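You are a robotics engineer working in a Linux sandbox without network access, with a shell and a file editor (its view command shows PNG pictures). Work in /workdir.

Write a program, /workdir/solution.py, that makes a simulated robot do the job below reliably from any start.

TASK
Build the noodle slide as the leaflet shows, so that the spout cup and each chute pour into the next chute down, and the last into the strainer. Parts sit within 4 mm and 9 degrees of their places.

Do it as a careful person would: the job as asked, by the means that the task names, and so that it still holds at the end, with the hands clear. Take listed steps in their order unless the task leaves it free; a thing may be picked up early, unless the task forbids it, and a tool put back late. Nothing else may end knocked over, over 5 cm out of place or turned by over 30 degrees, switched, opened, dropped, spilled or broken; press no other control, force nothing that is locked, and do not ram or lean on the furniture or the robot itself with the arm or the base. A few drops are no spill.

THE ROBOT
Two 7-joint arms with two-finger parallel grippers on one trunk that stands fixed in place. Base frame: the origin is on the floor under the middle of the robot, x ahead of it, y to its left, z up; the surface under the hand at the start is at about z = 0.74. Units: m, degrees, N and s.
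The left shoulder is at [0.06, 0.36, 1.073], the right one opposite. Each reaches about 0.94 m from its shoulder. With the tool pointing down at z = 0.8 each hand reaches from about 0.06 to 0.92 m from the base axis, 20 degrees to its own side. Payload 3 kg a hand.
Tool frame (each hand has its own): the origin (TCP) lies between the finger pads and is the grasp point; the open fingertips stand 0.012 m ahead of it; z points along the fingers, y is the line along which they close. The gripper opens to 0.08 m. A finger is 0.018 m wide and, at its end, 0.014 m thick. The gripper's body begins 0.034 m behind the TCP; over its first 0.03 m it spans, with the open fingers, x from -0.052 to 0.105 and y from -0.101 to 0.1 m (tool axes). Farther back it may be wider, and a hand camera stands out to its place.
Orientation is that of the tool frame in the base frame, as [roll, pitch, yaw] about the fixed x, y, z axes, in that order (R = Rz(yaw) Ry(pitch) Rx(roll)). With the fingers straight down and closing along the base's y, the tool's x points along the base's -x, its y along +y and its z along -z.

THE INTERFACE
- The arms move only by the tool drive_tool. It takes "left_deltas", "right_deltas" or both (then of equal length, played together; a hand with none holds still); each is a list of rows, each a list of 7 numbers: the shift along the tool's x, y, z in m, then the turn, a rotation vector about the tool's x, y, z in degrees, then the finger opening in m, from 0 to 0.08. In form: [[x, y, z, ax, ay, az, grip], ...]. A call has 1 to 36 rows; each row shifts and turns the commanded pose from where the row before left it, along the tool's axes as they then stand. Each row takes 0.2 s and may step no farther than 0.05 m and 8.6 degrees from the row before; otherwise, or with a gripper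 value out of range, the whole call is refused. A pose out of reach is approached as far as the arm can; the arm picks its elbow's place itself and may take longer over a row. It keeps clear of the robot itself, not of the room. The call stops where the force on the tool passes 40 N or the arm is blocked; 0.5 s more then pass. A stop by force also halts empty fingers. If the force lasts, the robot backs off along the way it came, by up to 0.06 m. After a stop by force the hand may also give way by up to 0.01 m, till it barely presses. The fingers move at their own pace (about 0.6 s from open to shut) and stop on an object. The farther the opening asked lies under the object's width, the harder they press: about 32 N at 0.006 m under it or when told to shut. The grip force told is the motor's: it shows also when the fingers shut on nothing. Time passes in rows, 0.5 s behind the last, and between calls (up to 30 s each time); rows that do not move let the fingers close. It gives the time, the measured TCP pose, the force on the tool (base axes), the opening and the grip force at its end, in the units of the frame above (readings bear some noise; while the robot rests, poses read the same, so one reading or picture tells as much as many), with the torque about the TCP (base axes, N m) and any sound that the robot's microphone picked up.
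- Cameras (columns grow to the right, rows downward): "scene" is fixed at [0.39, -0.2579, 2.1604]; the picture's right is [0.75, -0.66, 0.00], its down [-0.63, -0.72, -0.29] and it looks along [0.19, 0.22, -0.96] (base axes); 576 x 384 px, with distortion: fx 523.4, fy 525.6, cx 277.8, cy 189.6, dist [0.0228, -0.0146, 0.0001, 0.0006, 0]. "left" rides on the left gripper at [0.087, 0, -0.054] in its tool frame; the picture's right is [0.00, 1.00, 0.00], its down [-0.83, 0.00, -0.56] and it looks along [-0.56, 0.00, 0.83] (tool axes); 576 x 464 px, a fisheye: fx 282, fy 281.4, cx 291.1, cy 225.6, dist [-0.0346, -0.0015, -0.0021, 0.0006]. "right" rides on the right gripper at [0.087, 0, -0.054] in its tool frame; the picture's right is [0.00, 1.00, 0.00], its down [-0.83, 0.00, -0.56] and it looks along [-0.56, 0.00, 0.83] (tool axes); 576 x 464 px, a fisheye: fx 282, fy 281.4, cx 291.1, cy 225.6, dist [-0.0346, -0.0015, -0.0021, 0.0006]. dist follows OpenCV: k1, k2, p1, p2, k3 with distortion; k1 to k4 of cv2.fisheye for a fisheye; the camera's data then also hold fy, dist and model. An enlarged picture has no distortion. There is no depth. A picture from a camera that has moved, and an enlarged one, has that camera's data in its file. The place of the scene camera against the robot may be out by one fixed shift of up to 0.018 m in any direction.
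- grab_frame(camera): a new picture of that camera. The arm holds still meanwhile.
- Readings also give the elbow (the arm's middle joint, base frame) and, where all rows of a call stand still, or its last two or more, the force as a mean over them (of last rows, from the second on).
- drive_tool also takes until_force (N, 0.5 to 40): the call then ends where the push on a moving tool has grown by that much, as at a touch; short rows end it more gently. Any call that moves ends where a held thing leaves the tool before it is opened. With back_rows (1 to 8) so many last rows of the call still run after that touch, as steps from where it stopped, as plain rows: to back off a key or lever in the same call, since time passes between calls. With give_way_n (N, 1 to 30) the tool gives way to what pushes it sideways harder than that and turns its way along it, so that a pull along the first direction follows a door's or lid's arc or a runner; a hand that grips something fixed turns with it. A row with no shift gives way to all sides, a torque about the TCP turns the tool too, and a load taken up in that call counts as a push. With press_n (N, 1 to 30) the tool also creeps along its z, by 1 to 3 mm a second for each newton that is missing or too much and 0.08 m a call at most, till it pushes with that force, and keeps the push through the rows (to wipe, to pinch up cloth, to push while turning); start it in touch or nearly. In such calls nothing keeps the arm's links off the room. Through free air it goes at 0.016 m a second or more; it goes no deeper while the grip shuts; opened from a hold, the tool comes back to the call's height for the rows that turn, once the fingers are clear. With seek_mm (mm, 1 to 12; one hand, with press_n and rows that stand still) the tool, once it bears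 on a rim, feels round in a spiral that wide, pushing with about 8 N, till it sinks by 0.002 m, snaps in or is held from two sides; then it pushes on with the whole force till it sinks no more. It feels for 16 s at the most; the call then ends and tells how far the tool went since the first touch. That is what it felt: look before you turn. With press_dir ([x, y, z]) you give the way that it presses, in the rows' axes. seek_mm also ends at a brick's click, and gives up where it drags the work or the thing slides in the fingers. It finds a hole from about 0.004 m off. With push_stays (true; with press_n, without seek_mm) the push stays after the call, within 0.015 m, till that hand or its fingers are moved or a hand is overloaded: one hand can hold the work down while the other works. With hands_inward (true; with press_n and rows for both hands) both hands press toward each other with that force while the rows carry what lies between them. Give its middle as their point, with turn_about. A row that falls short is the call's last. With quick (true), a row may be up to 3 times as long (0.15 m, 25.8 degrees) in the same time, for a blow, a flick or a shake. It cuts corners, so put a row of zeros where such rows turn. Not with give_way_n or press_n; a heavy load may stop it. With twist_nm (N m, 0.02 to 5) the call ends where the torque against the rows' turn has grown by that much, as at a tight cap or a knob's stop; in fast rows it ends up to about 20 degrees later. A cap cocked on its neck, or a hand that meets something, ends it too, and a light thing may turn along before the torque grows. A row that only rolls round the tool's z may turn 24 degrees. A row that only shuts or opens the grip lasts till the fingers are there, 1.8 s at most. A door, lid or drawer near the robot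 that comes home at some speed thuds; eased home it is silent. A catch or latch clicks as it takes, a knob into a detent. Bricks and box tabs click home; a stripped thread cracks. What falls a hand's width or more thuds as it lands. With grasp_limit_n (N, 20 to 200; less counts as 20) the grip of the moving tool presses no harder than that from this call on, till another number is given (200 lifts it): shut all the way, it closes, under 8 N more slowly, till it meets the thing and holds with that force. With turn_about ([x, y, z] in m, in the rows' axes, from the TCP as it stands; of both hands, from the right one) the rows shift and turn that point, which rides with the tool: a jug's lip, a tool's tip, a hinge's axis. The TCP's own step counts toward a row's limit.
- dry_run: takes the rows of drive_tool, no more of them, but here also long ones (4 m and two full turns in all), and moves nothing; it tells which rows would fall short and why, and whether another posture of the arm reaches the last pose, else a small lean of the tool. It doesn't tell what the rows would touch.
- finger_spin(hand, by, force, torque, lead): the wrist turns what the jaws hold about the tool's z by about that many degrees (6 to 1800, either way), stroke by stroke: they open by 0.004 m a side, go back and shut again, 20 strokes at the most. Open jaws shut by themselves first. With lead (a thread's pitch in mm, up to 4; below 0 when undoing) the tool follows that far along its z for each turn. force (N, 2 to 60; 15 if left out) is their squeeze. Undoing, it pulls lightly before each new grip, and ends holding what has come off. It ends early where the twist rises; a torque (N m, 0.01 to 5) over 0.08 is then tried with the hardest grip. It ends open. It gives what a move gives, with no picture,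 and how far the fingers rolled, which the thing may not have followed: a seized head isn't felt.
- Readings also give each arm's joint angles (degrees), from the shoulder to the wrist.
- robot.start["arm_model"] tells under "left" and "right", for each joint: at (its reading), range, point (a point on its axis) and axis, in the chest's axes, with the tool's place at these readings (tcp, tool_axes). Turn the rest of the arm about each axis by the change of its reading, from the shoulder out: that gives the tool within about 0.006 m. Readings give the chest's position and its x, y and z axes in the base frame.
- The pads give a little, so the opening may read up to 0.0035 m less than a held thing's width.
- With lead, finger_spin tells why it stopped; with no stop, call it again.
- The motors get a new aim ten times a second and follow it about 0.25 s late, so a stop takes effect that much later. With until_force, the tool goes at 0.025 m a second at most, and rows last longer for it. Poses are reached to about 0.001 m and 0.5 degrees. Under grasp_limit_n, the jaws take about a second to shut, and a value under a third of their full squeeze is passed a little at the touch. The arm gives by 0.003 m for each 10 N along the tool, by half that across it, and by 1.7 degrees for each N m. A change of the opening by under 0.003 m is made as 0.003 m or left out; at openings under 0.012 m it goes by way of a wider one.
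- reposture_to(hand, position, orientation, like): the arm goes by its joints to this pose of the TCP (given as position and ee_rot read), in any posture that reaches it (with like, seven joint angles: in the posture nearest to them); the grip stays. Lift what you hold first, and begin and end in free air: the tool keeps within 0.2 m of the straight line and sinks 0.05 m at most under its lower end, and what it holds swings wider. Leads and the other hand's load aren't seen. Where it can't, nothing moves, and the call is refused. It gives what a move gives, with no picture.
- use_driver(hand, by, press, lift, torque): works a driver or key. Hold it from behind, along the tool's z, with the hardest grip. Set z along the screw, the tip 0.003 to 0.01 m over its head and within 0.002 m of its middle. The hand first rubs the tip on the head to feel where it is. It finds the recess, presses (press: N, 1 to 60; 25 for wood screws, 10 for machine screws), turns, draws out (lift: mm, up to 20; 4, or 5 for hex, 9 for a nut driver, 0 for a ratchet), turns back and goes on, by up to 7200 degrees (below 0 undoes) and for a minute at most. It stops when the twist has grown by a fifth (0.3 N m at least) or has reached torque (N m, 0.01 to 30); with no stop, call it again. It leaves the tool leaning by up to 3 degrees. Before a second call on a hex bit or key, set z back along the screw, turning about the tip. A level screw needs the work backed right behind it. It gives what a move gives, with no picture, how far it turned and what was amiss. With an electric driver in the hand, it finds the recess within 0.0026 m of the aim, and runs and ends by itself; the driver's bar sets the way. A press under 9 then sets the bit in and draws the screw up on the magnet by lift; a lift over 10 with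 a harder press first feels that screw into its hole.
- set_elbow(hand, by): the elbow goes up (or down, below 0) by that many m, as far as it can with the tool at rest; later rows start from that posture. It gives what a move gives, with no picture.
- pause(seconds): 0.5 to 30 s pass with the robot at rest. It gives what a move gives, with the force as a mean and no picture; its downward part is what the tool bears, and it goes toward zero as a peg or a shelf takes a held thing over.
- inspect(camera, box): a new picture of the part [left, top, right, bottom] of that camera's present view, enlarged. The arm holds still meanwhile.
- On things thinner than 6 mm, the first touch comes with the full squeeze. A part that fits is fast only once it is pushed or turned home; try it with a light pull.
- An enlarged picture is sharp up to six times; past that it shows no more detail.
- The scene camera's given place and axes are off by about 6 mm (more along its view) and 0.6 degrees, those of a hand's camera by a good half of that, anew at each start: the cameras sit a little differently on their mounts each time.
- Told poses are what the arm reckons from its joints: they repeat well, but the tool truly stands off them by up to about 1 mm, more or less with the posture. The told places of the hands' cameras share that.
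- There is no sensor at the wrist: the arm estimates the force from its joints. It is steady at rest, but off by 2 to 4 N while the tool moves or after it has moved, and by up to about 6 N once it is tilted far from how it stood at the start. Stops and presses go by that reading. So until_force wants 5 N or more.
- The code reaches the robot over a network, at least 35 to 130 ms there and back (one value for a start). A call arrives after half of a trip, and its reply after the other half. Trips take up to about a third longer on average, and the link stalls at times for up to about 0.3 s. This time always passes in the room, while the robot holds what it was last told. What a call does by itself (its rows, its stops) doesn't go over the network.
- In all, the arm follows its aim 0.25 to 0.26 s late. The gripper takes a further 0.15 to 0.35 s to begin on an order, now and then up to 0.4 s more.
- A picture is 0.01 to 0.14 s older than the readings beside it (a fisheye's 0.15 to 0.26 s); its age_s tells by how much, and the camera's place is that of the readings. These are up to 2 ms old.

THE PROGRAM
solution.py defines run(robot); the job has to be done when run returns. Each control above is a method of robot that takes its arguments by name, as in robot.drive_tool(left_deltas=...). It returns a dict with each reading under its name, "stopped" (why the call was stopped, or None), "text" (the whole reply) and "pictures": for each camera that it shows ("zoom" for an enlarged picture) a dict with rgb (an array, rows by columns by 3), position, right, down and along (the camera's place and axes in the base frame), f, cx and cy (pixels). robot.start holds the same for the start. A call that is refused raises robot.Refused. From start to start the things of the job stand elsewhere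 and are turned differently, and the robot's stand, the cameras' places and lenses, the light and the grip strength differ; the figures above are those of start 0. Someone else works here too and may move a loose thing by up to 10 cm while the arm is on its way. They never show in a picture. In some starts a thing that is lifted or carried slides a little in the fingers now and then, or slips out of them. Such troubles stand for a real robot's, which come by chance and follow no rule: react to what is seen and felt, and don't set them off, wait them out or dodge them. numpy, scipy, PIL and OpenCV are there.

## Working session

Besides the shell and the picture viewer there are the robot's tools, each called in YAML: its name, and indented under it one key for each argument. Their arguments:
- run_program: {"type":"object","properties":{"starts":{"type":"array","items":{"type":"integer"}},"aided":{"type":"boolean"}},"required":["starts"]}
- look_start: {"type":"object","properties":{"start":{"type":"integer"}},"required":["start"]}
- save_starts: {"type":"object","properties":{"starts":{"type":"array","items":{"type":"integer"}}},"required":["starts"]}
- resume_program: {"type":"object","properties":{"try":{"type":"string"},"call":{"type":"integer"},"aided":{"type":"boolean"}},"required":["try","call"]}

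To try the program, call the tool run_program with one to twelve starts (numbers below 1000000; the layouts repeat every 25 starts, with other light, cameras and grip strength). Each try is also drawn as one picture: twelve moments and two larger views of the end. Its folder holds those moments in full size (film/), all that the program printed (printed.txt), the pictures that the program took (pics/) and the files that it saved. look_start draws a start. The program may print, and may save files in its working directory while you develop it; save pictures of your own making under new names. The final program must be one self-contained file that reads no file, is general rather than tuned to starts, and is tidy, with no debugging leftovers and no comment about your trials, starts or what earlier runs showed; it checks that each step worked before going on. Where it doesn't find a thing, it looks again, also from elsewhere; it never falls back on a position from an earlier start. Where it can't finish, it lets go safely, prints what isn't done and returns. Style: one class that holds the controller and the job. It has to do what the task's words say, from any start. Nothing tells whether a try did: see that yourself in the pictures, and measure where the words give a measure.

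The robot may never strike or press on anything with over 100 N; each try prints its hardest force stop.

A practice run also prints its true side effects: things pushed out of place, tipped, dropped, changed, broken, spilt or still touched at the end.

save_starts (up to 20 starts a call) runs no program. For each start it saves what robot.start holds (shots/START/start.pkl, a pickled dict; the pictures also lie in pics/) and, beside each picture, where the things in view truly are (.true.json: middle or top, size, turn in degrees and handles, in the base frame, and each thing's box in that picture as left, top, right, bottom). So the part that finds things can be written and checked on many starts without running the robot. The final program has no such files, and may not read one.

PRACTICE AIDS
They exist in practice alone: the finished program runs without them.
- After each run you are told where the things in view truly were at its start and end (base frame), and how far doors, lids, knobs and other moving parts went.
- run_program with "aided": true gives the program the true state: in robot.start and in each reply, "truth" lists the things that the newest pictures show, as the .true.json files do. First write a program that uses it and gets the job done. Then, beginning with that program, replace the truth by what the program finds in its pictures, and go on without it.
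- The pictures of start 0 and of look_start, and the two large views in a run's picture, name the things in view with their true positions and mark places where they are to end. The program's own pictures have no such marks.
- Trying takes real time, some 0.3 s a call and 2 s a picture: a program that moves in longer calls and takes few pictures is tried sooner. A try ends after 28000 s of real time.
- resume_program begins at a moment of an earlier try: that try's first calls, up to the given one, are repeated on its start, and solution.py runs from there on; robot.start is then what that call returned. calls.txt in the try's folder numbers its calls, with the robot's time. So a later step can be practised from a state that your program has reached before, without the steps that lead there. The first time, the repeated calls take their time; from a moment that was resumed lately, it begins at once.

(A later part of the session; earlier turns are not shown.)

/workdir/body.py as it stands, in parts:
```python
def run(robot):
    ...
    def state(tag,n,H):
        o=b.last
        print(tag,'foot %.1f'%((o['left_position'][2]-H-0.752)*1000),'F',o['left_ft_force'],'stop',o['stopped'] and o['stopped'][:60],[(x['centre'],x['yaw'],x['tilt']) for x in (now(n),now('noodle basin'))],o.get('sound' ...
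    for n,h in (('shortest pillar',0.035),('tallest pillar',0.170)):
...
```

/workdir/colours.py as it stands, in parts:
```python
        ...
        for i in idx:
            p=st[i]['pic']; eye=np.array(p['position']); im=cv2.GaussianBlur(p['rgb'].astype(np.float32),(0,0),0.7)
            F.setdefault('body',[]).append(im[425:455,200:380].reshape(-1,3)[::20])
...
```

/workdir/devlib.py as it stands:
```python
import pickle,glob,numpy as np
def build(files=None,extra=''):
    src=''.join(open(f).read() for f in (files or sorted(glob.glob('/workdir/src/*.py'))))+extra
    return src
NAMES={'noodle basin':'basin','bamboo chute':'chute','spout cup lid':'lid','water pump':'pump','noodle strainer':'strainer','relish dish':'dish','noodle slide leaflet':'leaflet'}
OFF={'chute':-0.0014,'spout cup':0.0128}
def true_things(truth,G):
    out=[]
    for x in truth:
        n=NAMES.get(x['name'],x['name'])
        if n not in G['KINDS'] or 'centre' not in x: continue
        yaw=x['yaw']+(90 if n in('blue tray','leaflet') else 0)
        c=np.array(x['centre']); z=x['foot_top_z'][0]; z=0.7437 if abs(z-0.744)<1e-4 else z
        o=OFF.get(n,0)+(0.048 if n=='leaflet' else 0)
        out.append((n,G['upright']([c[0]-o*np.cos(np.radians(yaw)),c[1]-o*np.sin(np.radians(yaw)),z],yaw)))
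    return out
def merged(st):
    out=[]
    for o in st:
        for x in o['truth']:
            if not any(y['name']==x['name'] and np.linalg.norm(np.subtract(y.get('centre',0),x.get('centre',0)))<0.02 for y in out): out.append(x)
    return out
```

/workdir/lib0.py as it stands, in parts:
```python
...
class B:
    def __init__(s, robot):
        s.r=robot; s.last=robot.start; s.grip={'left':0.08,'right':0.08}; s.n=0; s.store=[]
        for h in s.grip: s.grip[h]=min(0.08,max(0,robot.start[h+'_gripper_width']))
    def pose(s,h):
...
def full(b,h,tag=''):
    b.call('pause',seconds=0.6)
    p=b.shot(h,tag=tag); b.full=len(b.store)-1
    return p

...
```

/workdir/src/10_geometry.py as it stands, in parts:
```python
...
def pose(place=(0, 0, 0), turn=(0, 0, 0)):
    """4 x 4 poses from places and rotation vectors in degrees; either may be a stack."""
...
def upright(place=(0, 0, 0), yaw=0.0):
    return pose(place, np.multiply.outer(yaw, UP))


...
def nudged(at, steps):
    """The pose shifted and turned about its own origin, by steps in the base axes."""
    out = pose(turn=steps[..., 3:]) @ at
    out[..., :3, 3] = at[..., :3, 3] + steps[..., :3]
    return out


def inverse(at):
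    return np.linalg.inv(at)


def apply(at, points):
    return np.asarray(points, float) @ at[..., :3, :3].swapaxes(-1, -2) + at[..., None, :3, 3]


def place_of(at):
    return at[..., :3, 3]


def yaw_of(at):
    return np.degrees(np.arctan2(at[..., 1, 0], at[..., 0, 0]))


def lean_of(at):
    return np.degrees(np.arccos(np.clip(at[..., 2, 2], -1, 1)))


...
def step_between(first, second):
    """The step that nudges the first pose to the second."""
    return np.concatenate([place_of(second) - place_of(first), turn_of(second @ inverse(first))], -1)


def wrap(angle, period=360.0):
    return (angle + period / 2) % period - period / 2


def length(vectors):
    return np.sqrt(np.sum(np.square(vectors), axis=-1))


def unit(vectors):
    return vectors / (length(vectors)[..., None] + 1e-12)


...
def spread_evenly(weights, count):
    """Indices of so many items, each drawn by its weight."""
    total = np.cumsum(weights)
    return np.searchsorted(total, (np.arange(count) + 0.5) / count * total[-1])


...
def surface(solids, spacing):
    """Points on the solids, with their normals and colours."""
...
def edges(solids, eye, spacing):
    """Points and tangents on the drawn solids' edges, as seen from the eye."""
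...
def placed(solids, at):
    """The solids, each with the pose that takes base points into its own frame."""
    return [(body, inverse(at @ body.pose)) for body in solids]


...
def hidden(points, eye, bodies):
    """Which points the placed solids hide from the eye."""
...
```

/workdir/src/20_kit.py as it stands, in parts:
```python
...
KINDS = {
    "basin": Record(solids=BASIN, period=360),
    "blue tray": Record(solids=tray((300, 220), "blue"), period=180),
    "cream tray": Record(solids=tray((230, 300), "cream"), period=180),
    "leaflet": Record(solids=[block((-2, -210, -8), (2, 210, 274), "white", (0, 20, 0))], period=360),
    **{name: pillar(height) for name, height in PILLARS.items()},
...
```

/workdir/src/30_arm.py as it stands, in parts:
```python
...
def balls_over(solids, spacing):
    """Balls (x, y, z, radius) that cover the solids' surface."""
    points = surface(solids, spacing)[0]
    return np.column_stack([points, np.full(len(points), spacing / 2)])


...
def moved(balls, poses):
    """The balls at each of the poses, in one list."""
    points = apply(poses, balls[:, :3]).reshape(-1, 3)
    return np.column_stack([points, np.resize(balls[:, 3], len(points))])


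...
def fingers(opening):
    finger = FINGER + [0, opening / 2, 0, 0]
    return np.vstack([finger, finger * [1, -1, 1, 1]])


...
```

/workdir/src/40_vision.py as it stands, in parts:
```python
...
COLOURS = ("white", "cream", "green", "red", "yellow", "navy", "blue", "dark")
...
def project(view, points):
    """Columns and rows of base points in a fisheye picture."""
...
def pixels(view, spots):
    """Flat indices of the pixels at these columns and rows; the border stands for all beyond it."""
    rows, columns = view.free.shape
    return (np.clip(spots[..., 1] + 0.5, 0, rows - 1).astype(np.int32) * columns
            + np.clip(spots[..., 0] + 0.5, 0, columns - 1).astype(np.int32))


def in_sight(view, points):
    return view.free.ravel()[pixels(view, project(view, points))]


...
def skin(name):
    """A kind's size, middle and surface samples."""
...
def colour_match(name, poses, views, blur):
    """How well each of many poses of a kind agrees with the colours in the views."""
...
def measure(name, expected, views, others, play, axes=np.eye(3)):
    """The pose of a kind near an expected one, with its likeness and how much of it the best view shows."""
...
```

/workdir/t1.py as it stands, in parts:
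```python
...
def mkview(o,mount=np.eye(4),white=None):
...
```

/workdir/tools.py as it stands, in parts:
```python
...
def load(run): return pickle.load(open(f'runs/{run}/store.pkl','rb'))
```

```bash
cd /workdir; cat >> src/40_vision.py <<'E'


def near_its_colour(name, spots, views):
    """Which spots have the kind's rarest colour close by, in most of the views that show them."""
    model = skin(name)
    channel = min(COLOURS.index(colour) for colour in set(model.colours))
    middles = spots + model.middle * UP
    votes, voters = np.zeros((2, len(spots)))
    for view in views:
        gaps = cv2.distanceTransform(np.uint8(view.colours[channel] < 0.6), cv2.DIST_L2, 3).ravel()
        at = pixels(view, project(view, middles))
        shown = view.free.ravel()[at]
        votes += shown & (gaps[at] / view.lens.focus[0] * length(middles - place_of(view.camera)) < 0.03)
        voters += shown
    return votes > 0.55 * voters


def guesses(name, rest, spots, step, views, count):
    """The poses, standing on the spots in the given way, that best fit the colours; all well apart."""
    model, period = skin(name), KINDS[name].period if lean_of(rest) < 1 else 360
    turns = int(np.ceil(np.radians(period) * model.size / 2.5 / step)) if period > 90 else 1
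    spots = spots[near_its_colour(name, spots, views)]
    poses = (upright(spots[:, None], np.arange(turns) * period / turns) @ rest).reshape(-1, 4, 4)
    match = colour_match(name, poses, views, step / MM * 0.6) if len(poses) else np.zeros(0)
    best = []
    while len(best) < count and match.max(initial=0) > 0.15:
        best.append(poses[np.argmax(match)])
        close = length(place_of(poses) - place_of(best[-1])) < 3 * step
        match[close & (abs(wrap(yaw_of(poses @ inverse(rest)) - yaw_of(best[-1] @ inverse(rest)), period or 360)) < 45)] = 0
    return best
E
sed -i 's/^COLOURS = .*/COLOURS = ("dark", "red", "green", "yellow", "navy", "blue", "cream", "white")/' src/40_vision.py
cat > t3.py <<'E'
from t1 import *
def floor_at(spots,found):
    z=np.full(len(spots),TABLE_HEIGHT)
    for n,a in found:
        if 'tray' in n:
            l=apply(inverse(a),spots); z[(abs(l[:,:2])<KINDS[n].solids[0].high[:2]).all(1)]+=TRAY_FLOOR
    return z
for s in [int(a) for a in sys.argv[1:]] or (0,3,6,10,13,15,17,20):
    st=pickle.load(open(f'runs/013_start{s}/store.pkl','rb')); TT=true_things(merged(st),globals())
    mo=pickle.load(open(f'runs/013_start{s}/mounts.pkl','rb'))
    V=[mkview(st[i],mo[st[i]['cam']]) for i in (0,2,4,8,10,12)]
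    found=[]; print('start',s)
    for name in ['basin','blue tray','cream tray','leaflet','tallest pillar','tall pillar','short pillar','shortest pillar','chute','chute','chute','spout cup','strainer','dish','dish','pump','lid']:
        t0=time.time()
        step=float(np.clip(skin(name).size/20,5*MM,20*MM))
        g=np.stack(np.meshgrid(np.arange(0.48,1.2 if name=='leaflet' else 1.02,step),np.arange(-0.75,0.75,step),[0.]),-1).reshape(-1,3)
        g[:,2]=floor_at(g,found if skin(name).size<0.3 else [])
        for n,a in found:
            if skin(n).size<0.3: g=g[length((g-place_of(a))[:,:2])>0.025]
        G=guesses(name,pose(),g,step,V,5); t1=time.time()
        others=[b for n,a in found if 'tray' not in n for b in placed(KINDS[n].solids,a)]
        M=[]
        for a in G:
            vs=[v for v in V if in_sight(v,apply(a,skin(name).points[::20])).mean()>0.3]
            vs=sorted(vs,key=lambda v:length(place_of(v.camera)-place_of(a)))[:3]
            M.append(measure(name,a,vs,others,np.array([step,step,1*MM,.1,.1,np.degrees(step/skin(name).size*3) if KINDS[name].period else .01])))
        if not M: print(name,'NONE'); continue
        m=max(M,key=lambda m:m.likeness); found.append((name,m.pose))
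        T=[a for n,a in TT if n==name]
        e=min((step_between(a,m.pose) for a in T),key=lambda e:length(e[:2])) if T else np.r_[place_of(m.pose),0,0,yaw_of(m.pose)]
        per=KINDS[name].period
        print('  %-16s'%name,'err',e[:3]*1000,'yaw %.0f'%(wrap(e[5],per) if per else 0),'like',np.array([m.likeness for m in M]),'t %.1f %.1f'%(t1-t0,time.time()-t1))
E
python3 t3.py 0 3 13
```

```text
start 0
  basin            err [-0.35  0.16 -0.04] yaw 0 like [0.56 0.08 0.08 0.07 0.07] t 1.8 1.6
  blue tray        err [-0.72 -0.68 -0.39] yaw 0 like [0.17 0.39 0.05 0.12 0.05] t 0.5 0.8
  cream tray       err [-0.   -0.39 -0.96] yaw -0 like [0.26 0.47 0.16 0.19 0.15] t 0.5 0.8
  leaflet          err [1157.57   27.57  740.16] yaw -150 like [0.21 0.16 0.26 0.2  0.2 ] t 1.6 0.5
  tallest pillar   err [-1.93  1.7   0.02] yaw 0 like [0.61 0.09 0.04 0.15 0.04] t 0.1 0.4
  tall pillar      err [-1.86  1.09 -0.21] yaw -0 like [0.53 0.03 0.37 0.06 0.06] t 0.2 0.4
  short pillar     err [-1.79  1.67 -0.56] yaw -3 like [0.46 0.03 0.09 0.05 0.09] t 0.2 0.3
  shortest pillar  err [-1.8   1.23 -0.43] yaw -3 like [0.35 0.07 0.   0.05 0.  ] t 0.2 0.3
  chute            err [-1.23  0.6  -1.05] yaw 1 like [0.08 0.07 0.44 0.23 0.08] t 1.2 0.5
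  chute            err [-0.76  0.94 -1.16] yaw 1 like [0.08 0.07 0.08 0.08 0.43] t 1.2 0.4
  chute            err [-82.57  29.37  -0.13] yaw -105 like [0.08 0.07 0.08 0.08 0.05] t 1.2 0.4
  spout cup        err [-0.19 -0.65 -1.47] yaw 2 like [0.51 0.49 0.09 0.1  0.09] t 2.6 0.5
  strainer         err [ 206.31 -280.75   -4.41] yaw 0 like [0.16 0.12 0.17 0.14 0.11] t 0.2 0.4
  dish             err [-0.29 -1.08 -0.6 ] yaw 0 like [0.61 0.58 0.62 0.61 0.61] t 0.1 0.4
  dish             err [-0.67 -0.68 -0.79] yaw 0 like [0.58 0.58 0.58 0.58 0.59] t 0.1 0.4
  pump             err [-0.44 -0.4  -0.26] yaw -25 like [0.54 0.05 0.01 0.05 0.07] t 0.2 0.5
  lid              err [-0.15 -0.64 -0.45] yaw 0 like [0.53 0.06 0.07 0.15 0.21] t 0.2 0.4
start 3
  basin            err [-0.05  0.14 -0.  ] yaw 0 like [0.55 0.1  0.08 0.07 0.1 ] t 0.9 1.4
  blue tray        err [ 0.64  2.77 -0.31] yaw 0 like [0.35 0.16 0.04 0.19 0.05] t 0.2 0.8
  cream tray       err [-0.49  1.36 -0.19] yaw -0 like [0.52 0.3  0.25 0.08 0.51] t 0.3 0.8
  leaflet          err [1131.03   23.08  740.01] yaw -144 like [0.21 0.11 0.1  0.22 0.18] t 1.0 0.4
  tallest pillar   err [-1.66  0.35  1.03] yaw -1 like [0.59 0.11 0.2  0.62 0.59] t 0.0 0.4
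  tall pillar      err [-1.2   0.78  0.3 ] yaw -1 like [0.52 0.09 0.52 0.   0.51] t 0.1 0.4
  short pillar     err [-1.26  1.09  0.04] yaw -0 like [0.46 0.09 0.45 0.03 0.08] t 0.1 0.3
  shortest pillar  err [-1.24  1.24 -0.01] yaw 0 like [0.06 0.36 0.07 0.04 0.  ] t 0.1 0.4
  chute            err [ 0.38  0.1  -1.52] yaw 0 like [0.06 0.36 0.03 0.17 0.05] t 1.2 0.6
  chute            err [-0.57  0.88 -0.52] yaw 0 like [0.06 0.03 0.05 0.03 0.36] t 1.0 0.5
  chute            err [-18.5   51.08   0.18] yaw 57 like [0.03 0.04 0.04 0.04 0.06] t 0.9 0.5
  spout cup        err [ 1.38 -0.45 -1.97] yaw -3 like [0.44 0.04 0.38 0.38 0.1 ] t 2.2 0.5
  strainer         err [ 190.71 -250.67   -4.  ] yaw 0 like [0.15 0.16 0.17 0.15 0.18] t 0.1 0.4
  dish             err [ 0.59 -0.91 -1.2 ] yaw 0 like [0.55 0.5  0.55 0.55 0.5 ] t 0.1 0.4
  dish             err [ 0.75 -0.82 -1.65] yaw 0 like [0.5  0.5  0.49 0.5  0.5 ] t 0.1 0.4
  pump             err [ 0.65  0.68 -1.28] yaw 32 like [0.41 0.05 0.05 0.04 0.04] t 0.1 0.5
  lid              err [-43.28 547.06   0.13] yaw 0 like [0.06 0.06 0.08 0.17 0.09] t 0.1 0.4
start 13
  basin            err [-0.2   0.14  0.6 ] yaw -1 like [0.56 0.08 0.07 0.09 0.09] t 1.0 1.5
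  blue tray        err [-1.59 -0.18  0.85] yaw -0 like [0.45 0.45 0.08 0.18 0.07] t 0.3 0.8
  cream tray       err [ 2.87  1.85 -1.21] yaw -1 like [0.14 0.17 0.16 0.5  0.15] t 0.4 0.4
  leaflet          err [77.91 52.77 -0.28] yaw -132 like [0.14 0.22 0.15 0.14 0.18] t 1.1 0.6
  tallest pillar   err [-0.03  2.13  1.16] yaw -1 like [0.58 0.07 0.06 0.07 0.16] t 0.1 0.3
  tall pillar      err [0.26 2.06 0.83] yaw -0 like [0.53 0.05 0.02 0.11 0.14] t 0.1 0.3
  short pillar     err [0.74 1.96 0.02] yaw -0 like [0.48 0.48 0.07 0.08 0.09] t 0.1 0.4
  shortest pillar  err [0.79 2.81 0.15] yaw -1 like [0.4  0.08 0.02 0.09 0.07] t 0.1 0.3
  chute            err [-0.52  1.66 -0.69] yaw -1 like [0.49 0.12 0.09 0.03 0.09] t 1.6 0.5
  chute            err [-50.11  57.74  -0.32] yaw -96 like [0.12 0.09 0.03 0.09 0.03] t 1.6 0.5
  chute            err [-72.42  40.79   0.12] yaw 68 like [0.09 0.03 0.09 0.03 0.06] t 1.6 0.5
  spout cup        err [-1.18  0.61 -0.41] yaw 123 like [0.39 0.39 0.23 0.34 0.4 ] t 3.2 0.5
  strainer         err [ 190.75 -265.31   -4.48] yaw 0 like [0.22 0.21 0.22 0.21 0.18] t 0.1 0.4
  dish             err [-1.03  0.22 -0.11] yaw 0 like [0.57 0.56 0.58 0.55 0.58] t 0.1 0.4
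  dish             err [-1.26  0.16  0.66] yaw 0 like [0.56 0.55 0.55 0.51 0.55] t 0.1 0.3
  pump             err [-1.44  0.01  0.28] yaw -25 like [0.07 0.04 0.49 0.02 0.12] t 0.1 0.5
  lid              err [-1.7   0.15  0.32] yaw 0 like [0.63 0.07 0.04 0.2  0.09] t 0.1 0.4
```

```bash
cd /workdir; cat > src/40_vision.py <<'E'


# ---------------------------------------------------------------- pictures

COLOURS = ("dark", "red", "green", "yellow", "navy", "blue", "paper", "cream", "white")
SLANTS = 6


def ramp(value, low, high):
    return np.clip((value - low) / (high - low), 0, 1)


def white_of(rgb):
    """The logarithm of white's red, green and blue, by the gripper's grey body at the picture's foot."""
    return np.log(np.median(rgb[425:455, 200:380].reshape(-1, 3), 0) + 8.0) + [0.32, 0.37, 0.42]


def colour_maps(rgb, white):
    """How well each pixel matches each colour."""
    logs = np.log(cv2.GaussianBlur(rgb.astype(np.float32), (0, 0), 0.7) + 8) - white.astype(np.float32)
    warm, cool, light = logs[..., 0] - logs[..., 1], logs[..., 2] - logs[..., 1], logs.mean(-1)
    plain = ramp(abs(warm - 0.02), 0.14, 0.07)
    grey = plain * ramp(abs(cool - 0.01), 0.15, 0.07)
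    maps = {
        "dark": ramp(light, -0.7, -1.4),
        "red": ramp(warm + cool, 0.15, 0.45),
        "green": ramp(warm, -0.02, -0.12) * ramp(cool, -0.15, -0.35),
        "yellow": ramp(warm, 0.03, 0.1) * ramp(warm + cool, -0.12, -0.28),
        "navy": ramp(cool - warm, 0.12, 0.28) * ramp(light, -0.35, -0.6),
        "blue": ramp(cool - warm, 0.07, 0.17) * ramp(light, -0.8, -0.5),
        "paper": grey * ramp(light, -0.4, -0.15),
        "cream": plain * ramp(cool, -0.03, -0.1) * ramp(cool, -0.65, -0.45) * ramp(light, -1.3, -0.7),
        "white": grey * ramp(light, -0.9, -0.3)}
    return [maps[name] for name in COLOURS]


def gradients(rgb):
    """The picture's slopes to the right and downward, as shares of the brightness about."""
    smooth = cv2.GaussianBlur(rgb.astype(np.float32), (0, 0), 0.9)
    about = 8 * (cv2.GaussianBlur(smooth.mean(-1), (0, 0), 6)[..., None] * 0.5 + 90)
    return cv2.Sobel(smooth, -1, 1, 0) / about, cv2.Sobel(smooth, -1, 0, 1) / about


def edge_maps(right, down):
    """Thin edges, sorted by the slant of their normals."""
    angle = 0.5 * np.arctan2(2 * dot(right, down), dot(right, right) - dot(down, down))
    strength = np.sqrt(dot(right, right) + dot(down, down))
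    rows, columns = np.indices(angle.shape, np.float32)
    beside = [cv2.remap(strength, columns + way * np.cos(angle), rows + way * np.sin(angle), cv2.INTER_LINEAR)
              for way in (-1, 1)]
    thin = ramp(strength, 0.012, 0.045) * (strength >= np.maximum(*beside))
    return [thin * ramp(abs(wrap(np.degrees(angle) - slant * 180 / SLANTS, 180)), 35, 20) for slant in range(SLANTS)]


def blurred(view, blur):
    """The colour maps, then the edge maps, as rows of pixels, spread by about so many pixels."""
    spread = 2.0 ** int(np.clip(np.round(np.log2(max(blur, 1))), 0, 3))
    if spread not in view.spread:
        maps = [cv2.GaussianBlur(each, (0, 0), 0.6 * spread) for each in view.colours]
        maps += [np.minimum(cv2.GaussianBlur(each, (0, 0), spread) * spread * 2.5, 1) for each in view.edges]
        view.spread[spread] = (np.reshape(maps, (len(maps), -1)) * 255).astype(np.uint8)
    return view.spread[spread]


def project(view, points, poses):
    """Columns and rows in a fisheye picture of a thing's points, for each of its poses."""
    into = (inverse(view.camera) @ poses)[..., :3, :].astype(np.float32)
    local = into.reshape(-1, 4) @ np.vstack([points.T, np.ones(len(points))]).astype(np.float32)
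    x, y, z = np.moveaxis(local.reshape(*into.shape[:-1], len(points)), -2, 0)
    aside = np.sqrt(x * x + y * y + 1e-12)
    angle = np.arctan2(aside, z)
    square, lens = angle * angle, view.lens
    scale = angle * (1 + square * (lens.k[0] + square * (lens.k[1] + square * (lens.k[2] + square * lens.k[3])))) / aside
    return x * scale * lens.fx + lens.cx, y * scale * lens.fy + lens.cy


def pixels(view, columns, rows):
    """Flat indices of these pixels; the picture's border stands for all beyond it."""
    height, width = view.free.shape
    return (np.clip(rows + 0.5, 0, height - 1).astype(np.int32) * width
            + np.clip(columns + 0.5, 0, width - 1).astype(np.int32))


def in_sight(view, points, at):
    return view.free.ravel()[pixels(view, *project(view, points, at))]


def lens_circle(lens, shape):
    free = np.zeros(shape, np.uint8)
    cv2.circle(free, (int(lens.cx), int(lens.cy)), int(lens.fx), 1, -1)
    free[:3], free[-3:], free[:, :3], free[:, -3:] = 0, 0, 0, 0
    return free.astype(bool)


def without(view, balls):
    """The view less the pixels that the balls cover."""
    free = view.free.astype(np.uint8)
    distance = length(balls[:, :3] - place_of(view.camera))
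    shown = distance > 4 * balls[:, 3]
    radii = view.lens.fx * balls[shown, 3] / distance[shown] * 1.3
    for column, row, radius in zip(*project(view, balls[shown, :3], pose()), radii):
        cv2.circle(free, (int(column), int(row)), int(radius) + 1, 0, -1)
    return Record(**{**vars(view), "free": free.astype(bool)})


# ---------------------------------------------------------------- matching models to pictures

@lru_cache(maxsize=None)
def model(name, mark=False):
    """A kind's solids with samples of their surface; with mark, only the solid that shows its turn."""
    solids = KINDS[name].solids[-1:] if mark else KINDS[name].solids
    rough = surface(solids, 4 * MM)[0]
    size = length(np.ptp(rough, axis=0))
    points, normals, colours = surface(solids, float(np.clip(size / 60, 1.0 * MM, 4 * MM)))
    return Record(solids=solids, own=placed(KINDS[name].solids, pose()), size=size, points=points, normals=normals,
                  colours=colours, palette=sorted(set(colours)), middle=(rough.min(0) + rough.max(0)) / 2)


@lru_cache(maxsize=None)
def outline_balls(name):
    return balls_over(KINDS[name].solids, 5 * MM)


def sketch(shape, eye, per_colour, spacing):
    """What an eye in a model's frame sees of it: coloured points, and points on edges with tangents."""
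    facing = dot(shape.normals, unit(eye - shape.points)).clip(0)
    patches, areas = [], []
    for colour in shape.palette:
        weights = facing * (shape.colours == colour) + 1e-12
        points = shape.points[spread_evenly(weights, 2 * per_colour)]
        shown = ~hidden(points, eye, shape.own)
        patches.append(points[spread_evenly(shown + 1e-9, per_colour)])
        areas.append(weights.sum() * shown.mean())
    points, tangents = edges(shape.solids, eye, spacing)
    shown = (length(np.cross(tangents, unit(points - eye))) > 0.3) & ~hidden(points, eye, shape.own)
    say = np.diag(ramp(np.array(areas) / (sum(areas) + 1.0), 0.0, 0.03))
    return Record(patches=np.vstack(patches), says=np.repeat(say, per_colour, 0), points=points[shown],
                  tangents=tangents[shown],
                  channels=np.repeat([COLOURS.index(colour) for colour in shape.palette], per_colour))


@lru_cache(maxsize=None)
def stock_sketch(name, mark, azimuth, elevation):
    shape = model(name, mark)
    eye = shape.middle + apply(upright(yaw=azimuth) @ pose(turn=(0, -elevation, 0)), [0.3, 0, 0])[0]
    drawn = sketch(shape, eye, 24, shape.size / 35)
    every = slice(None, None, len(drawn.points) // 110 + 1)
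    drawn.points, drawn.tangents = drawn.points[every], drawn.tangents[every]
    return drawn


def edge_normals(view, drawn, poses):
    """Where a sketch's edge points show, and the angles of their normals there."""
    columns, rows = project(view, drawn.points, poses)
    next_columns, next_rows = project(view, drawn.points + 0.5 * MM * drawn.tangents, poses)
    return columns, rows, np.arctan2(next_columns - columns, rows - next_rows)


def evidence(view, drawn, poses, blur, with_edges=True):
    """For each pose, what the view shows of a sketch's colours and edges, and what it could show."""
    maps, free = blurred(view, blur), view.free.ravel()
    out = np.zeros((2, len(poses), drawn.says.shape[1] + 1))
    at = pixels(view, *project(view, drawn.patches, poses))
    out[:, :, :-1] = (maps[drawn.channels, at] * free[at]) @ drawn.says / 255, free[at] @ drawn.says
    if with_edges:
        columns, rows, angles = edge_normals(view, drawn, poses)
        at, slants = pixels(view, columns, rows), np.round(angles / np.pi * SLANTS).astype(int) % SLANTS
        out[:, :, -1] = (maps[len(COLOURS) + slants, at] * free[at]).sum(1) / 255, free[at].sum(1)
    return out


def likeness(found):
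    """From 0 to 1, the agreement in colours times that in edges; what is hardly seen counts little."""
    means = (found[0] + 1.2) / (found[1] + 6)
    return np.exp(np.log(means[:, :-1]).mean(1)) * means[:, -1]


def rough_likeness(name, poses, views, vagueness, mark=False, with_edges=True):
    """The likeness of a kind at many poses, by stock sketches and with edges spread by the vagueness."""
    shape = model(name, mark)
    found = np.zeros((2, len(poses), len(shape.palette) + 1))
    for view in views:
        way = np.einsum("ni,nij->nj", place_of(view.camera) - place_of(poses), poses[:, :3, :3]) - shape.middle
        azimuth = np.round(np.degrees(np.arctan2(way[:, 1], way[:, 0])) / 15) * 15
        elevation = np.round(np.degrees(np.arcsin(unit(way)[:, 2])) / 15) * 15
        sides_seen, which = np.unique(azimuth + 1j * elevation, return_inverse=True)
        blur = vagueness * view.lens.fx / np.median(length(way))
        for index, side in enumerate(sides_seen):
            chosen = np.flatnonzero(which == index)
            drawn = stock_sketch(name, mark, side.real, side.imag)
            found[:, chosen] += evidence(view, drawn, poses[chosen], blur, with_edges)
    return likeness(found)


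def settle(name, seeds, views, play, axes, tries):
    """The likest pose near each seed, by a random search that narrows. Play is its range in the axes."""
    chance = np.random.default_rng(0)
    vagueness, shrink = max(*play[:3], np.radians(min(play[3:].max(), 10)) * model(name).size / 4), 1.0
    while True:
        steps = chance.normal(size=(len(seeds), tries, 2, 3)) * play.reshape(2, 3) * shrink
        steps[:, 0] = 0
        tried = nudged(seeds[:, None], (steps @ axes.T).reshape(len(seeds), tries, 6))
        scores = rough_likeness(name, tried.reshape(-1, 4, 4), views, 0.6 * vagueness * shrink).reshape(-1, tries)
        seeds = tried[np.arange(len(seeds)), scores.argmax(1)]
        shrink *= 0.7
        if vagueness * shrink < 0.6 * MM:
            return seeds, scores.max(1)


def exact_sketch(name, at, view, others, mark=False):
    """A kind's sketch for one view, less what the hand and the other things hide."""
    shape, eye = model(name, mark), place_of(view.camera)
    own_eye = apply(inverse(at), eye)[0]
    scale = view.lens.fx / length(own_eye - shape.middle)
    drawn = sketch(shape, own_eye, 60, min(2.2 / scale, shape.size / 25))
    shown = [in_sight(view, points, at) & ~hidden(apply(at, points), eye, others)
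             for points in (drawn.patches, drawn.points)]
    return Record(patches=drawn.patches, channels=drawn.channels, says=drawn.says * shown[0][:, None],
                  points=drawn.points[shown[1]], tangents=drawn.tangents[shown[1]], view=view, scale=scale,
                  share=shown[1].sum() / max(len(shown[1]), 1))


def edge_misses(drawn, at, reach):
    """For a sketch's edge points: where they are, the way across them, and how far that way an edge shows."""
    view, points = drawn.view, apply(at, drawn.points)
    across = unit(np.cross(drawn.tangents @ at[:3, :3].T, points - place_of(view.camera)))
    steps = np.linspace(-reach, reach, 17)
    columns, rows = project(view, points, pose(across[:1] * 0))
    next_columns, next_rows = project(view, points + reach * across, pose())
    lines = [np.float32(here[:, None] + (there - here)[:, None] * steps / reach)
             for here, there in ((columns[0], next_columns), (rows[0], next_rows))]
    right, down = (cv2.remap(slope, *lines, cv2.INTER_LINEAR) for slope in view.gradients)
    angles = edge_normals(view, drawn, at)[2][:, None, None]
    strength = length(right * np.cos(angles) + down * np.sin(angles))
    askew = length(down * np.cos(angles) - right * np.sin(angles))
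    before, middle, after = strength[:, :-2], strength[:, 1:-1], strength[:, 2:]
    peaks = (middle > before) & (middle >= after) & (middle > 0.015) & (askew[:, 1:-1] < 0.5 * middle)
    best = np.argmax(peaks * np.sqrt(middle) * np.exp(-2 * (steps[1:-1] / reach) ** 2), 1)
    before, middle, after, found = (values[np.arange(len(best)), best] for values in (before, middle, after, peaks))
    miss = steps[best + 1] + 0.5 * (before - after) / (before - 2 * middle + after - 1e-9) * (steps[1] - steps[0])
    weight = np.minimum(middle / 0.06, 1) / (1 + (2.5 * miss / reach) ** 2) ** 2
    return points[found], across[found], miss[found], weight[found]


def sharpen(sketches, at, expected, play, axes):
    """The pose that lays the sketches' edges on the views', held to the expected one by its play, and its doubt."""
    both = np.kron(np.eye(2), axes)
    stiffness = both @ np.diag(play ** -2.0) @ both.T
    for reach in (4.0, 3.0, 3.0, 2.2, 2.2, 2.2):
        normal, pull = stiffness.copy(), stiffness @ step_between(at, expected)
        for drawn in sketches:
            if len(drawn.points):
                points, across, miss, weight = edge_misses(drawn, at, reach / drawn.scale)
                rows = np.hstack([across, np.radians(np.cross(points - place_of(at), across))])
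                weighted = rows.T * weight * (drawn.scale / 0.8) ** 2
                normal += weighted @ rows
                pull += weighted @ miss
        at = nudged(at, np.linalg.solve(normal, pull))
    return at, np.linalg.inv(normal)


def measure(name, expected, views, others, play, axes=np.eye(3), mark=False):
    """A kind's pose near an expected one, its doubt, its likeness and how much of it the best view shows.

    With mark, its turn is read anew from the solid that shows it.
    """
    at = settle(name, expected[None], views, play * 0.7, axes, 150)[0][0]
    if mark:
        turned = at @ upright(yaw=np.arange(0, KINDS[name].period, 3.0))
        spin = turned[np.argmax(rough_likeness(name, turned, views, 1.2 * MM, mark=True))]
        at, expected = spin, expected @ upright(yaw=yaw_of(inverse(expected) @ spin))
    sketches = [exact_sketch(name, at, view, others) for view in views]
    at, doubt = sharpen(sketches, at, expected, play, axes)
    found = sum(evidence(drawn.view, drawn, at[None], 1) for drawn in sketches)
    return Record(pose=at, doubt=doubt, likeness=likeness(found)[0], share=max(drawn.share for drawn in sketches))


def near_its_colour(name, spots, views):
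    """Which spots have the kind's rarest colour close by, in most of the views that show them."""
    shape = model(name)
    channel = min(COLOURS.index(colour) for colour in shape.palette)
    middles = spots + shape.middle * UP
    votes, voters = np.zeros((2, len(spots)))
    for view in views:
        gaps = cv2.distanceTransform(np.uint8((view.colours[channel] < 0.6) | ~view.free), cv2.DIST_L2, 3).ravel()
        at = pixels(view, *project(view, middles, pose()))
        shown = view.free.ravel()[at]
        votes += shown & (gaps[at] / view.lens.fx * length(middles - place_of(view.camera)) < 0.03)
        voters += shown
    return votes > 0.45 * voters


def search(name, poses, step, views):
    """Of many poses on a grid, the few that settle into the best likeness."""
    poses = poses[near_its_colour(name, place_of(poses), views)]
    if not len(poses):
        return []
    match = rough_likeness(name, poses, views, 0.6 * step, with_edges=False)
    poses = poses[np.argsort(-match)[:4000]]
    match = rough_likeness(name, poses, views, 0.6 * step)
    extent = apply(poses, np.array([[-1, 0, 0], [1, 0, 0]]) * model(name).size / 3 * (KINDS[name].period > 90))
    seeds = []
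    while len(seeds) < 25 and match.max() > 0:
        seeds.append(poses[np.argmax(match)])
        match[length(extent - extent[np.argmax(match)]).max(1) < 2.5 * step] = 0
    play = np.array([step, step, 1 * MM, 0, 0, np.degrees(2.5 * step / model(name).size)]) * 0.7
    seeds, match = settle(name, np.array(seeds), views, play, np.eye(3), 30)
    return seeds[np.argsort(-match)[:3]]
E
sed -i 's/(2, 210, 274), "white"/(2, 210, 274), "paper"/' src/20_kit.py
cat > t1.py <<'E'
from devlib import *
import time,sys
exec(build())
np.set_printoptions(precision=2,suppress=True,linewidth=200)
def mkview(o,mount=np.eye(4),white=None):
    p=o['pic']; r=o['read']; h=o['cam']
    told=pose(p['position']); told[:3,:3]=Rotation.from_matrix(np.stack([p['right'],p['down'],p['along']],1)).as_matrix()
    tool=pose(r[h+'_position']); tool[:3,:3]=Rotation.from_euler('xyz',r[h+'_ee_rot'],degrees=True).as_matrix()
    rgb=p['rgb']
    v=Record(hand=h,told=told,camera=told@mount,tool=tool,rgb=rgb,spread={},lens=Record(fx=float(p['f']),fy=float(p['fy']),cx=float(p['cx']),cy=float(p['cy']),k=[float(k) for k in p['dist']]))
    v.colours=colour_maps(rgb,white_of(rgb) if white is None else white); v.gradients=gradients(rgb); v.edges=edge_maps(*v.gradients)
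    v.free=lens_circle(v.lens,rgb.shape[:2])
    return without(v,moved(np.vstack([PALM,fingers(r[h+'_gripper_width'])]),tool))
E
cat > t3.py <<'E'
from t1 import *
def floor_at(spots,found):
    z=np.full(len(spots),TABLE_HEIGHT)
    for n,a in found:
        if 'tray' in n:
            l=apply(inverse(a),spots); z[(abs(l[:,:2])<KINDS[n].solids[0].high[:2]).all(1)]+=TRAY_FLOOR
    return z
for s in [int(a) for a in sys.argv[1:]] or (0,3,6,10,13,15,17,20):
    st=pickle.load(open(f'runs/013_start{s}/store.pkl','rb')); TT=true_things(merged(st),globals())
    mo=pickle.load(open(f'runs/013_start{s}/mounts.pkl','rb'))
    V=[mkview(st[i],mo[st[i]['cam']]) for i in (0,2,4,8,10,12)]; W=V
    found=[]; print('start',s); T0=time.time()
    for name in ['basin','blue tray','cream tray','leaflet','tallest pillar','tall pillar','short pillar','shortest pillar','chute','chute','chute','spout cup','strainer','dish','dish','pump','lid']:
        t0=time.time(); size=model(name).size
        step=float(np.clip(size/20,5*MM,20*MM))
        g=np.stack(np.meshgrid(np.arange(0.48,1.2 if name=='leaflet' else 1.02,step),np.arange(-0.75,0.75,step),[0.]),-1).reshape(-1,3)
        g[:,2]=floor_at(g,found if size<0.3 else [])
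        for n,a in found:
            if model(n).size<0.3: g=g[length((g-place_of(a))[:,:2])>0.025]
        period=KINDS[name].period; mark='pillar' in name or 'cup' in name
        turns=int(np.ceil(np.radians(period)*size/2.5/step)) if period>90 else 1
        G=search(name,upright(g[:,None],np.arange(turns)*period/turns).reshape(-1,4,4),step,W); t1=time.time()
        others=[b for n,a in found if 'tray' not in n for b in placed(KINDS[n].solids,a)]
        M=[]
        for a in G:
            vs=[v for v in V if in_sight(v,model(name).points[::20],a).mean()>0.3]
            vs=sorted(vs,key=lambda v:length(place_of(v.camera)-place_of(a)))[:3]
            if vs: M.append(measure(name,a,vs,others,np.array([3*MM,3*MM,1*MM,.1,.1,3 if period else .01]),mark=mark))
        if not M: print(name,'NONE'); continue
        m=max(M,key=lambda m:m.likeness); found.append((name,m.pose))
        if size<0.3: W=[without(v,moved(outline_balls(name),m.pose)) for v in W]
        T=[a for n,a in TT if n==name]
        e=min((step_between(a,m.pose) for a in T),key=lambda e:length(e[:2])) if T else np.r_[place_of(m.pose),0,0,yaw_of(m.pose)]
        w=wrap(e[5],period) if period and name!='pump' else 0
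        if length(e[:2])>0.003 or abs(w)>4 or m.likeness<0.35 or len(sys.argv)==2: print('  %-16s'%name,'err',e[:3]*1000,'yaw %.0f'%w,'like',np.array([m.likeness for m in M]),'t %.1f %.1f'%(t1-t0,time.time()-t1))
    print('  time',time.time()-T0)
E
python3 t3.py 0; python3 t3.py 3 6 10 13 15 17 20
```

```text
start 0
  basin            err [-0.4   0.15  0.  ] yaw 0 like [0.55 0.55 0.14] t 4.1 0.3
  blue tray        err [-0.78 -0.68 -0.73] yaw 0 like [0.41 0.39 0.39] t 1.0 0.2
  cream tray       err [-2.52  1.72  0.7 ] yaw 1 like [0.53 0.58 0.55] t 1.2 0.2
  leaflet          err [1033.14   89.51  739.18] yaw 2 like [0.53 0.54 0.44] t 1.5 0.1
  tallest pillar   err [-1.98  1.73 -0.  ] yaw 0 like [0.62 0.62 0.16] t 0.6 0.2
  tall pillar      err [-1.98  1.11 -0.28] yaw 4 like [0.54 0.54 0.52] t 0.6 0.2
  short pillar     err [-1.52  1.83 -1.15] yaw 0 like [0.46 0.47 0.46] t 0.5 0.2
  shortest pillar  err [-1.74  1.21 -0.61] yaw -3 like [0.35 0.35 0.1 ] t 0.6 0.2
  chute            err [-1.12  0.7  -1.22] yaw 1 like [0.42 0.43 0.43] t 1.8 0.2
  chute            err [-0.74  0.79 -1.08] yaw 1 like [0.44 0.44 0.43] t 1.1 0.1
  chute            err [-1.24  1.41 -1.12] yaw 1 like [0.33 0.34 0.34] t 0.9 0.1
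  spout cup        err [ 0.19 -0.28 -2.11] yaw -2 like [0.52 0.51 0.52] t 2.1 0.3
  strainer         err [-0.3  -0.41 -1.43] yaw 0 like [0.55 0.26 0.26] t 0.5 0.1
  dish             err [-0.28 -1.   -0.35] yaw 0 like [0.61 0.61 0.61] t 0.5 0.1
  dish             err [-0.56 -0.52 -1.34] yaw 0 like [0.57 0.57 0.57] t 0.2 0.1
  pump             err [-0.41 -0.45 -0.19] yaw 0 like [0.55 0.55 0.55] t 0.4 0.1
  lid              err [-0.09 -0.62 -0.62] yaw 0 like [0.57 0.68 0.67] t 0.4 0.1
  time 21.01504683494568
start 3
  leaflet          err [1074.48    1.29  739.98] yaw 1 like [0.51 0.53 0.38] t 1.7 0.1
  spout cup        err [ 2.55  0.24 -3.91] yaw -4 like [0.44 0.45 0.43] t 2.0 0.4
  time 21.401581525802612
start 6
  leaflet          err [1080.83 -185.97  739.26] yaw -8 like [0.38 0.41 0.38] t 1.4 0.1
  tall pillar      err [1.69 1.22 0.29] yaw -4 like [0.46 0.46 0.12] t 0.3 0.2
  short pillar     err [ 1.98  0.91 -1.01] yaw -5 like [0.38 0.38 0.37] t 0.4 0.2
  shortest pillar  err [ 2.41  0.78 -1.1 ] yaw -9 like [0.28 0.28 0.28] t 0.4 0.2
  dish             err [-2.49  2.05  0.01] yaw 0 like [0.61 0.61 0.6 ] t 0.3 0.1
  pump             err [-3.29 -0.67  0.22] yaw 0 like [0.33 0.33 0.32] t 0.2 0.1
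  time 15.53686785697937
start 10
  cream tray       err [ 1.5  -2.74  0.03] yaw -1 like [0.56 0.53 0.55] t 0.9 0.2
  leaflet          err [1091.21 -142.4   738.62] yaw -6 like [0.56 0.56 0.56] t 1.2 0.1
  pump             err [-2.02  0.26 -0.09] yaw 0 like [0.3  0.3  0.31] t 0.3 0.1
  time 15.099603414535522
start 13
  leaflet          err [ 6.44  1.18 -0.75] yaw 0 like [0.54 0.53 0.53] t 1.0 0.1
  chute            err [0.59 2.1  0.11] yaw -0 like [0.32 0.34 0.33] t 1.0 0.2
  time 15.772597551345825
start 15
  blue tray        err [ 3.45  0.05 -0.52] yaw 0 like [0.41 0.44 0.43] t 0.7 0.2
  leaflet          err [ 6.39  0.06 -0.42] yaw -1 like [0.45 0.46 0.37] t 1.0 0.1
  chute            err [-1.12  0.67  0.23] yaw -0 like [0.3  0.21 0.13] t 1.1 0.1
  spout cup        err [ 1.48  0.89 -0.05] yaw 5 like [0.52 0.52 0.53] t 1.6 0.2
  time 15.299548625946045
start 17
  leaflet          err [1036.2    17.82  739.81] yaw 15 like [0.54 0.41 0.53] t 1.0 0.2
  tallest pillar   err [-3.4  -0.94  1.94] yaw 0 like [0.6  0.61 0.21] t 0.4 0.1
  tall pillar      err [-3.22  0.32  1.79] yaw -1 like [0.56 0.55 0.55] t 0.3 0.2
  short pillar     err [-3.19  0.47  1.44] yaw -2 like [0.51 0.5  0.51] t 0.4 0.1
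  shortest pillar  err [-3.21  0.49  1.32] yaw -1 like [0.48 0.46 0.45] t 0.4 0.2
  time 15.595932483673096
start 20
  cream tray       err [ 4.71 -1.66 -2.4 ] yaw -0 like [0.52 0.5  0.5 ] t 0.9 0.2
  leaflet          err [1079.44  -56.69  738.  ] yaw -7 like [0.58 0.55 0.43] t 1.1 0.1
  shortest pillar  err [ 3.23  0.78 -0.18] yaw 4 like [0.28 0.29 0.07] t 0.4 0.2
  spout cup        err [ 1.28 -0.04 -0.54] yaw -105 like [0.12 0.11 0.19] t 1.7 0.2
  time 14.493812561035156
```

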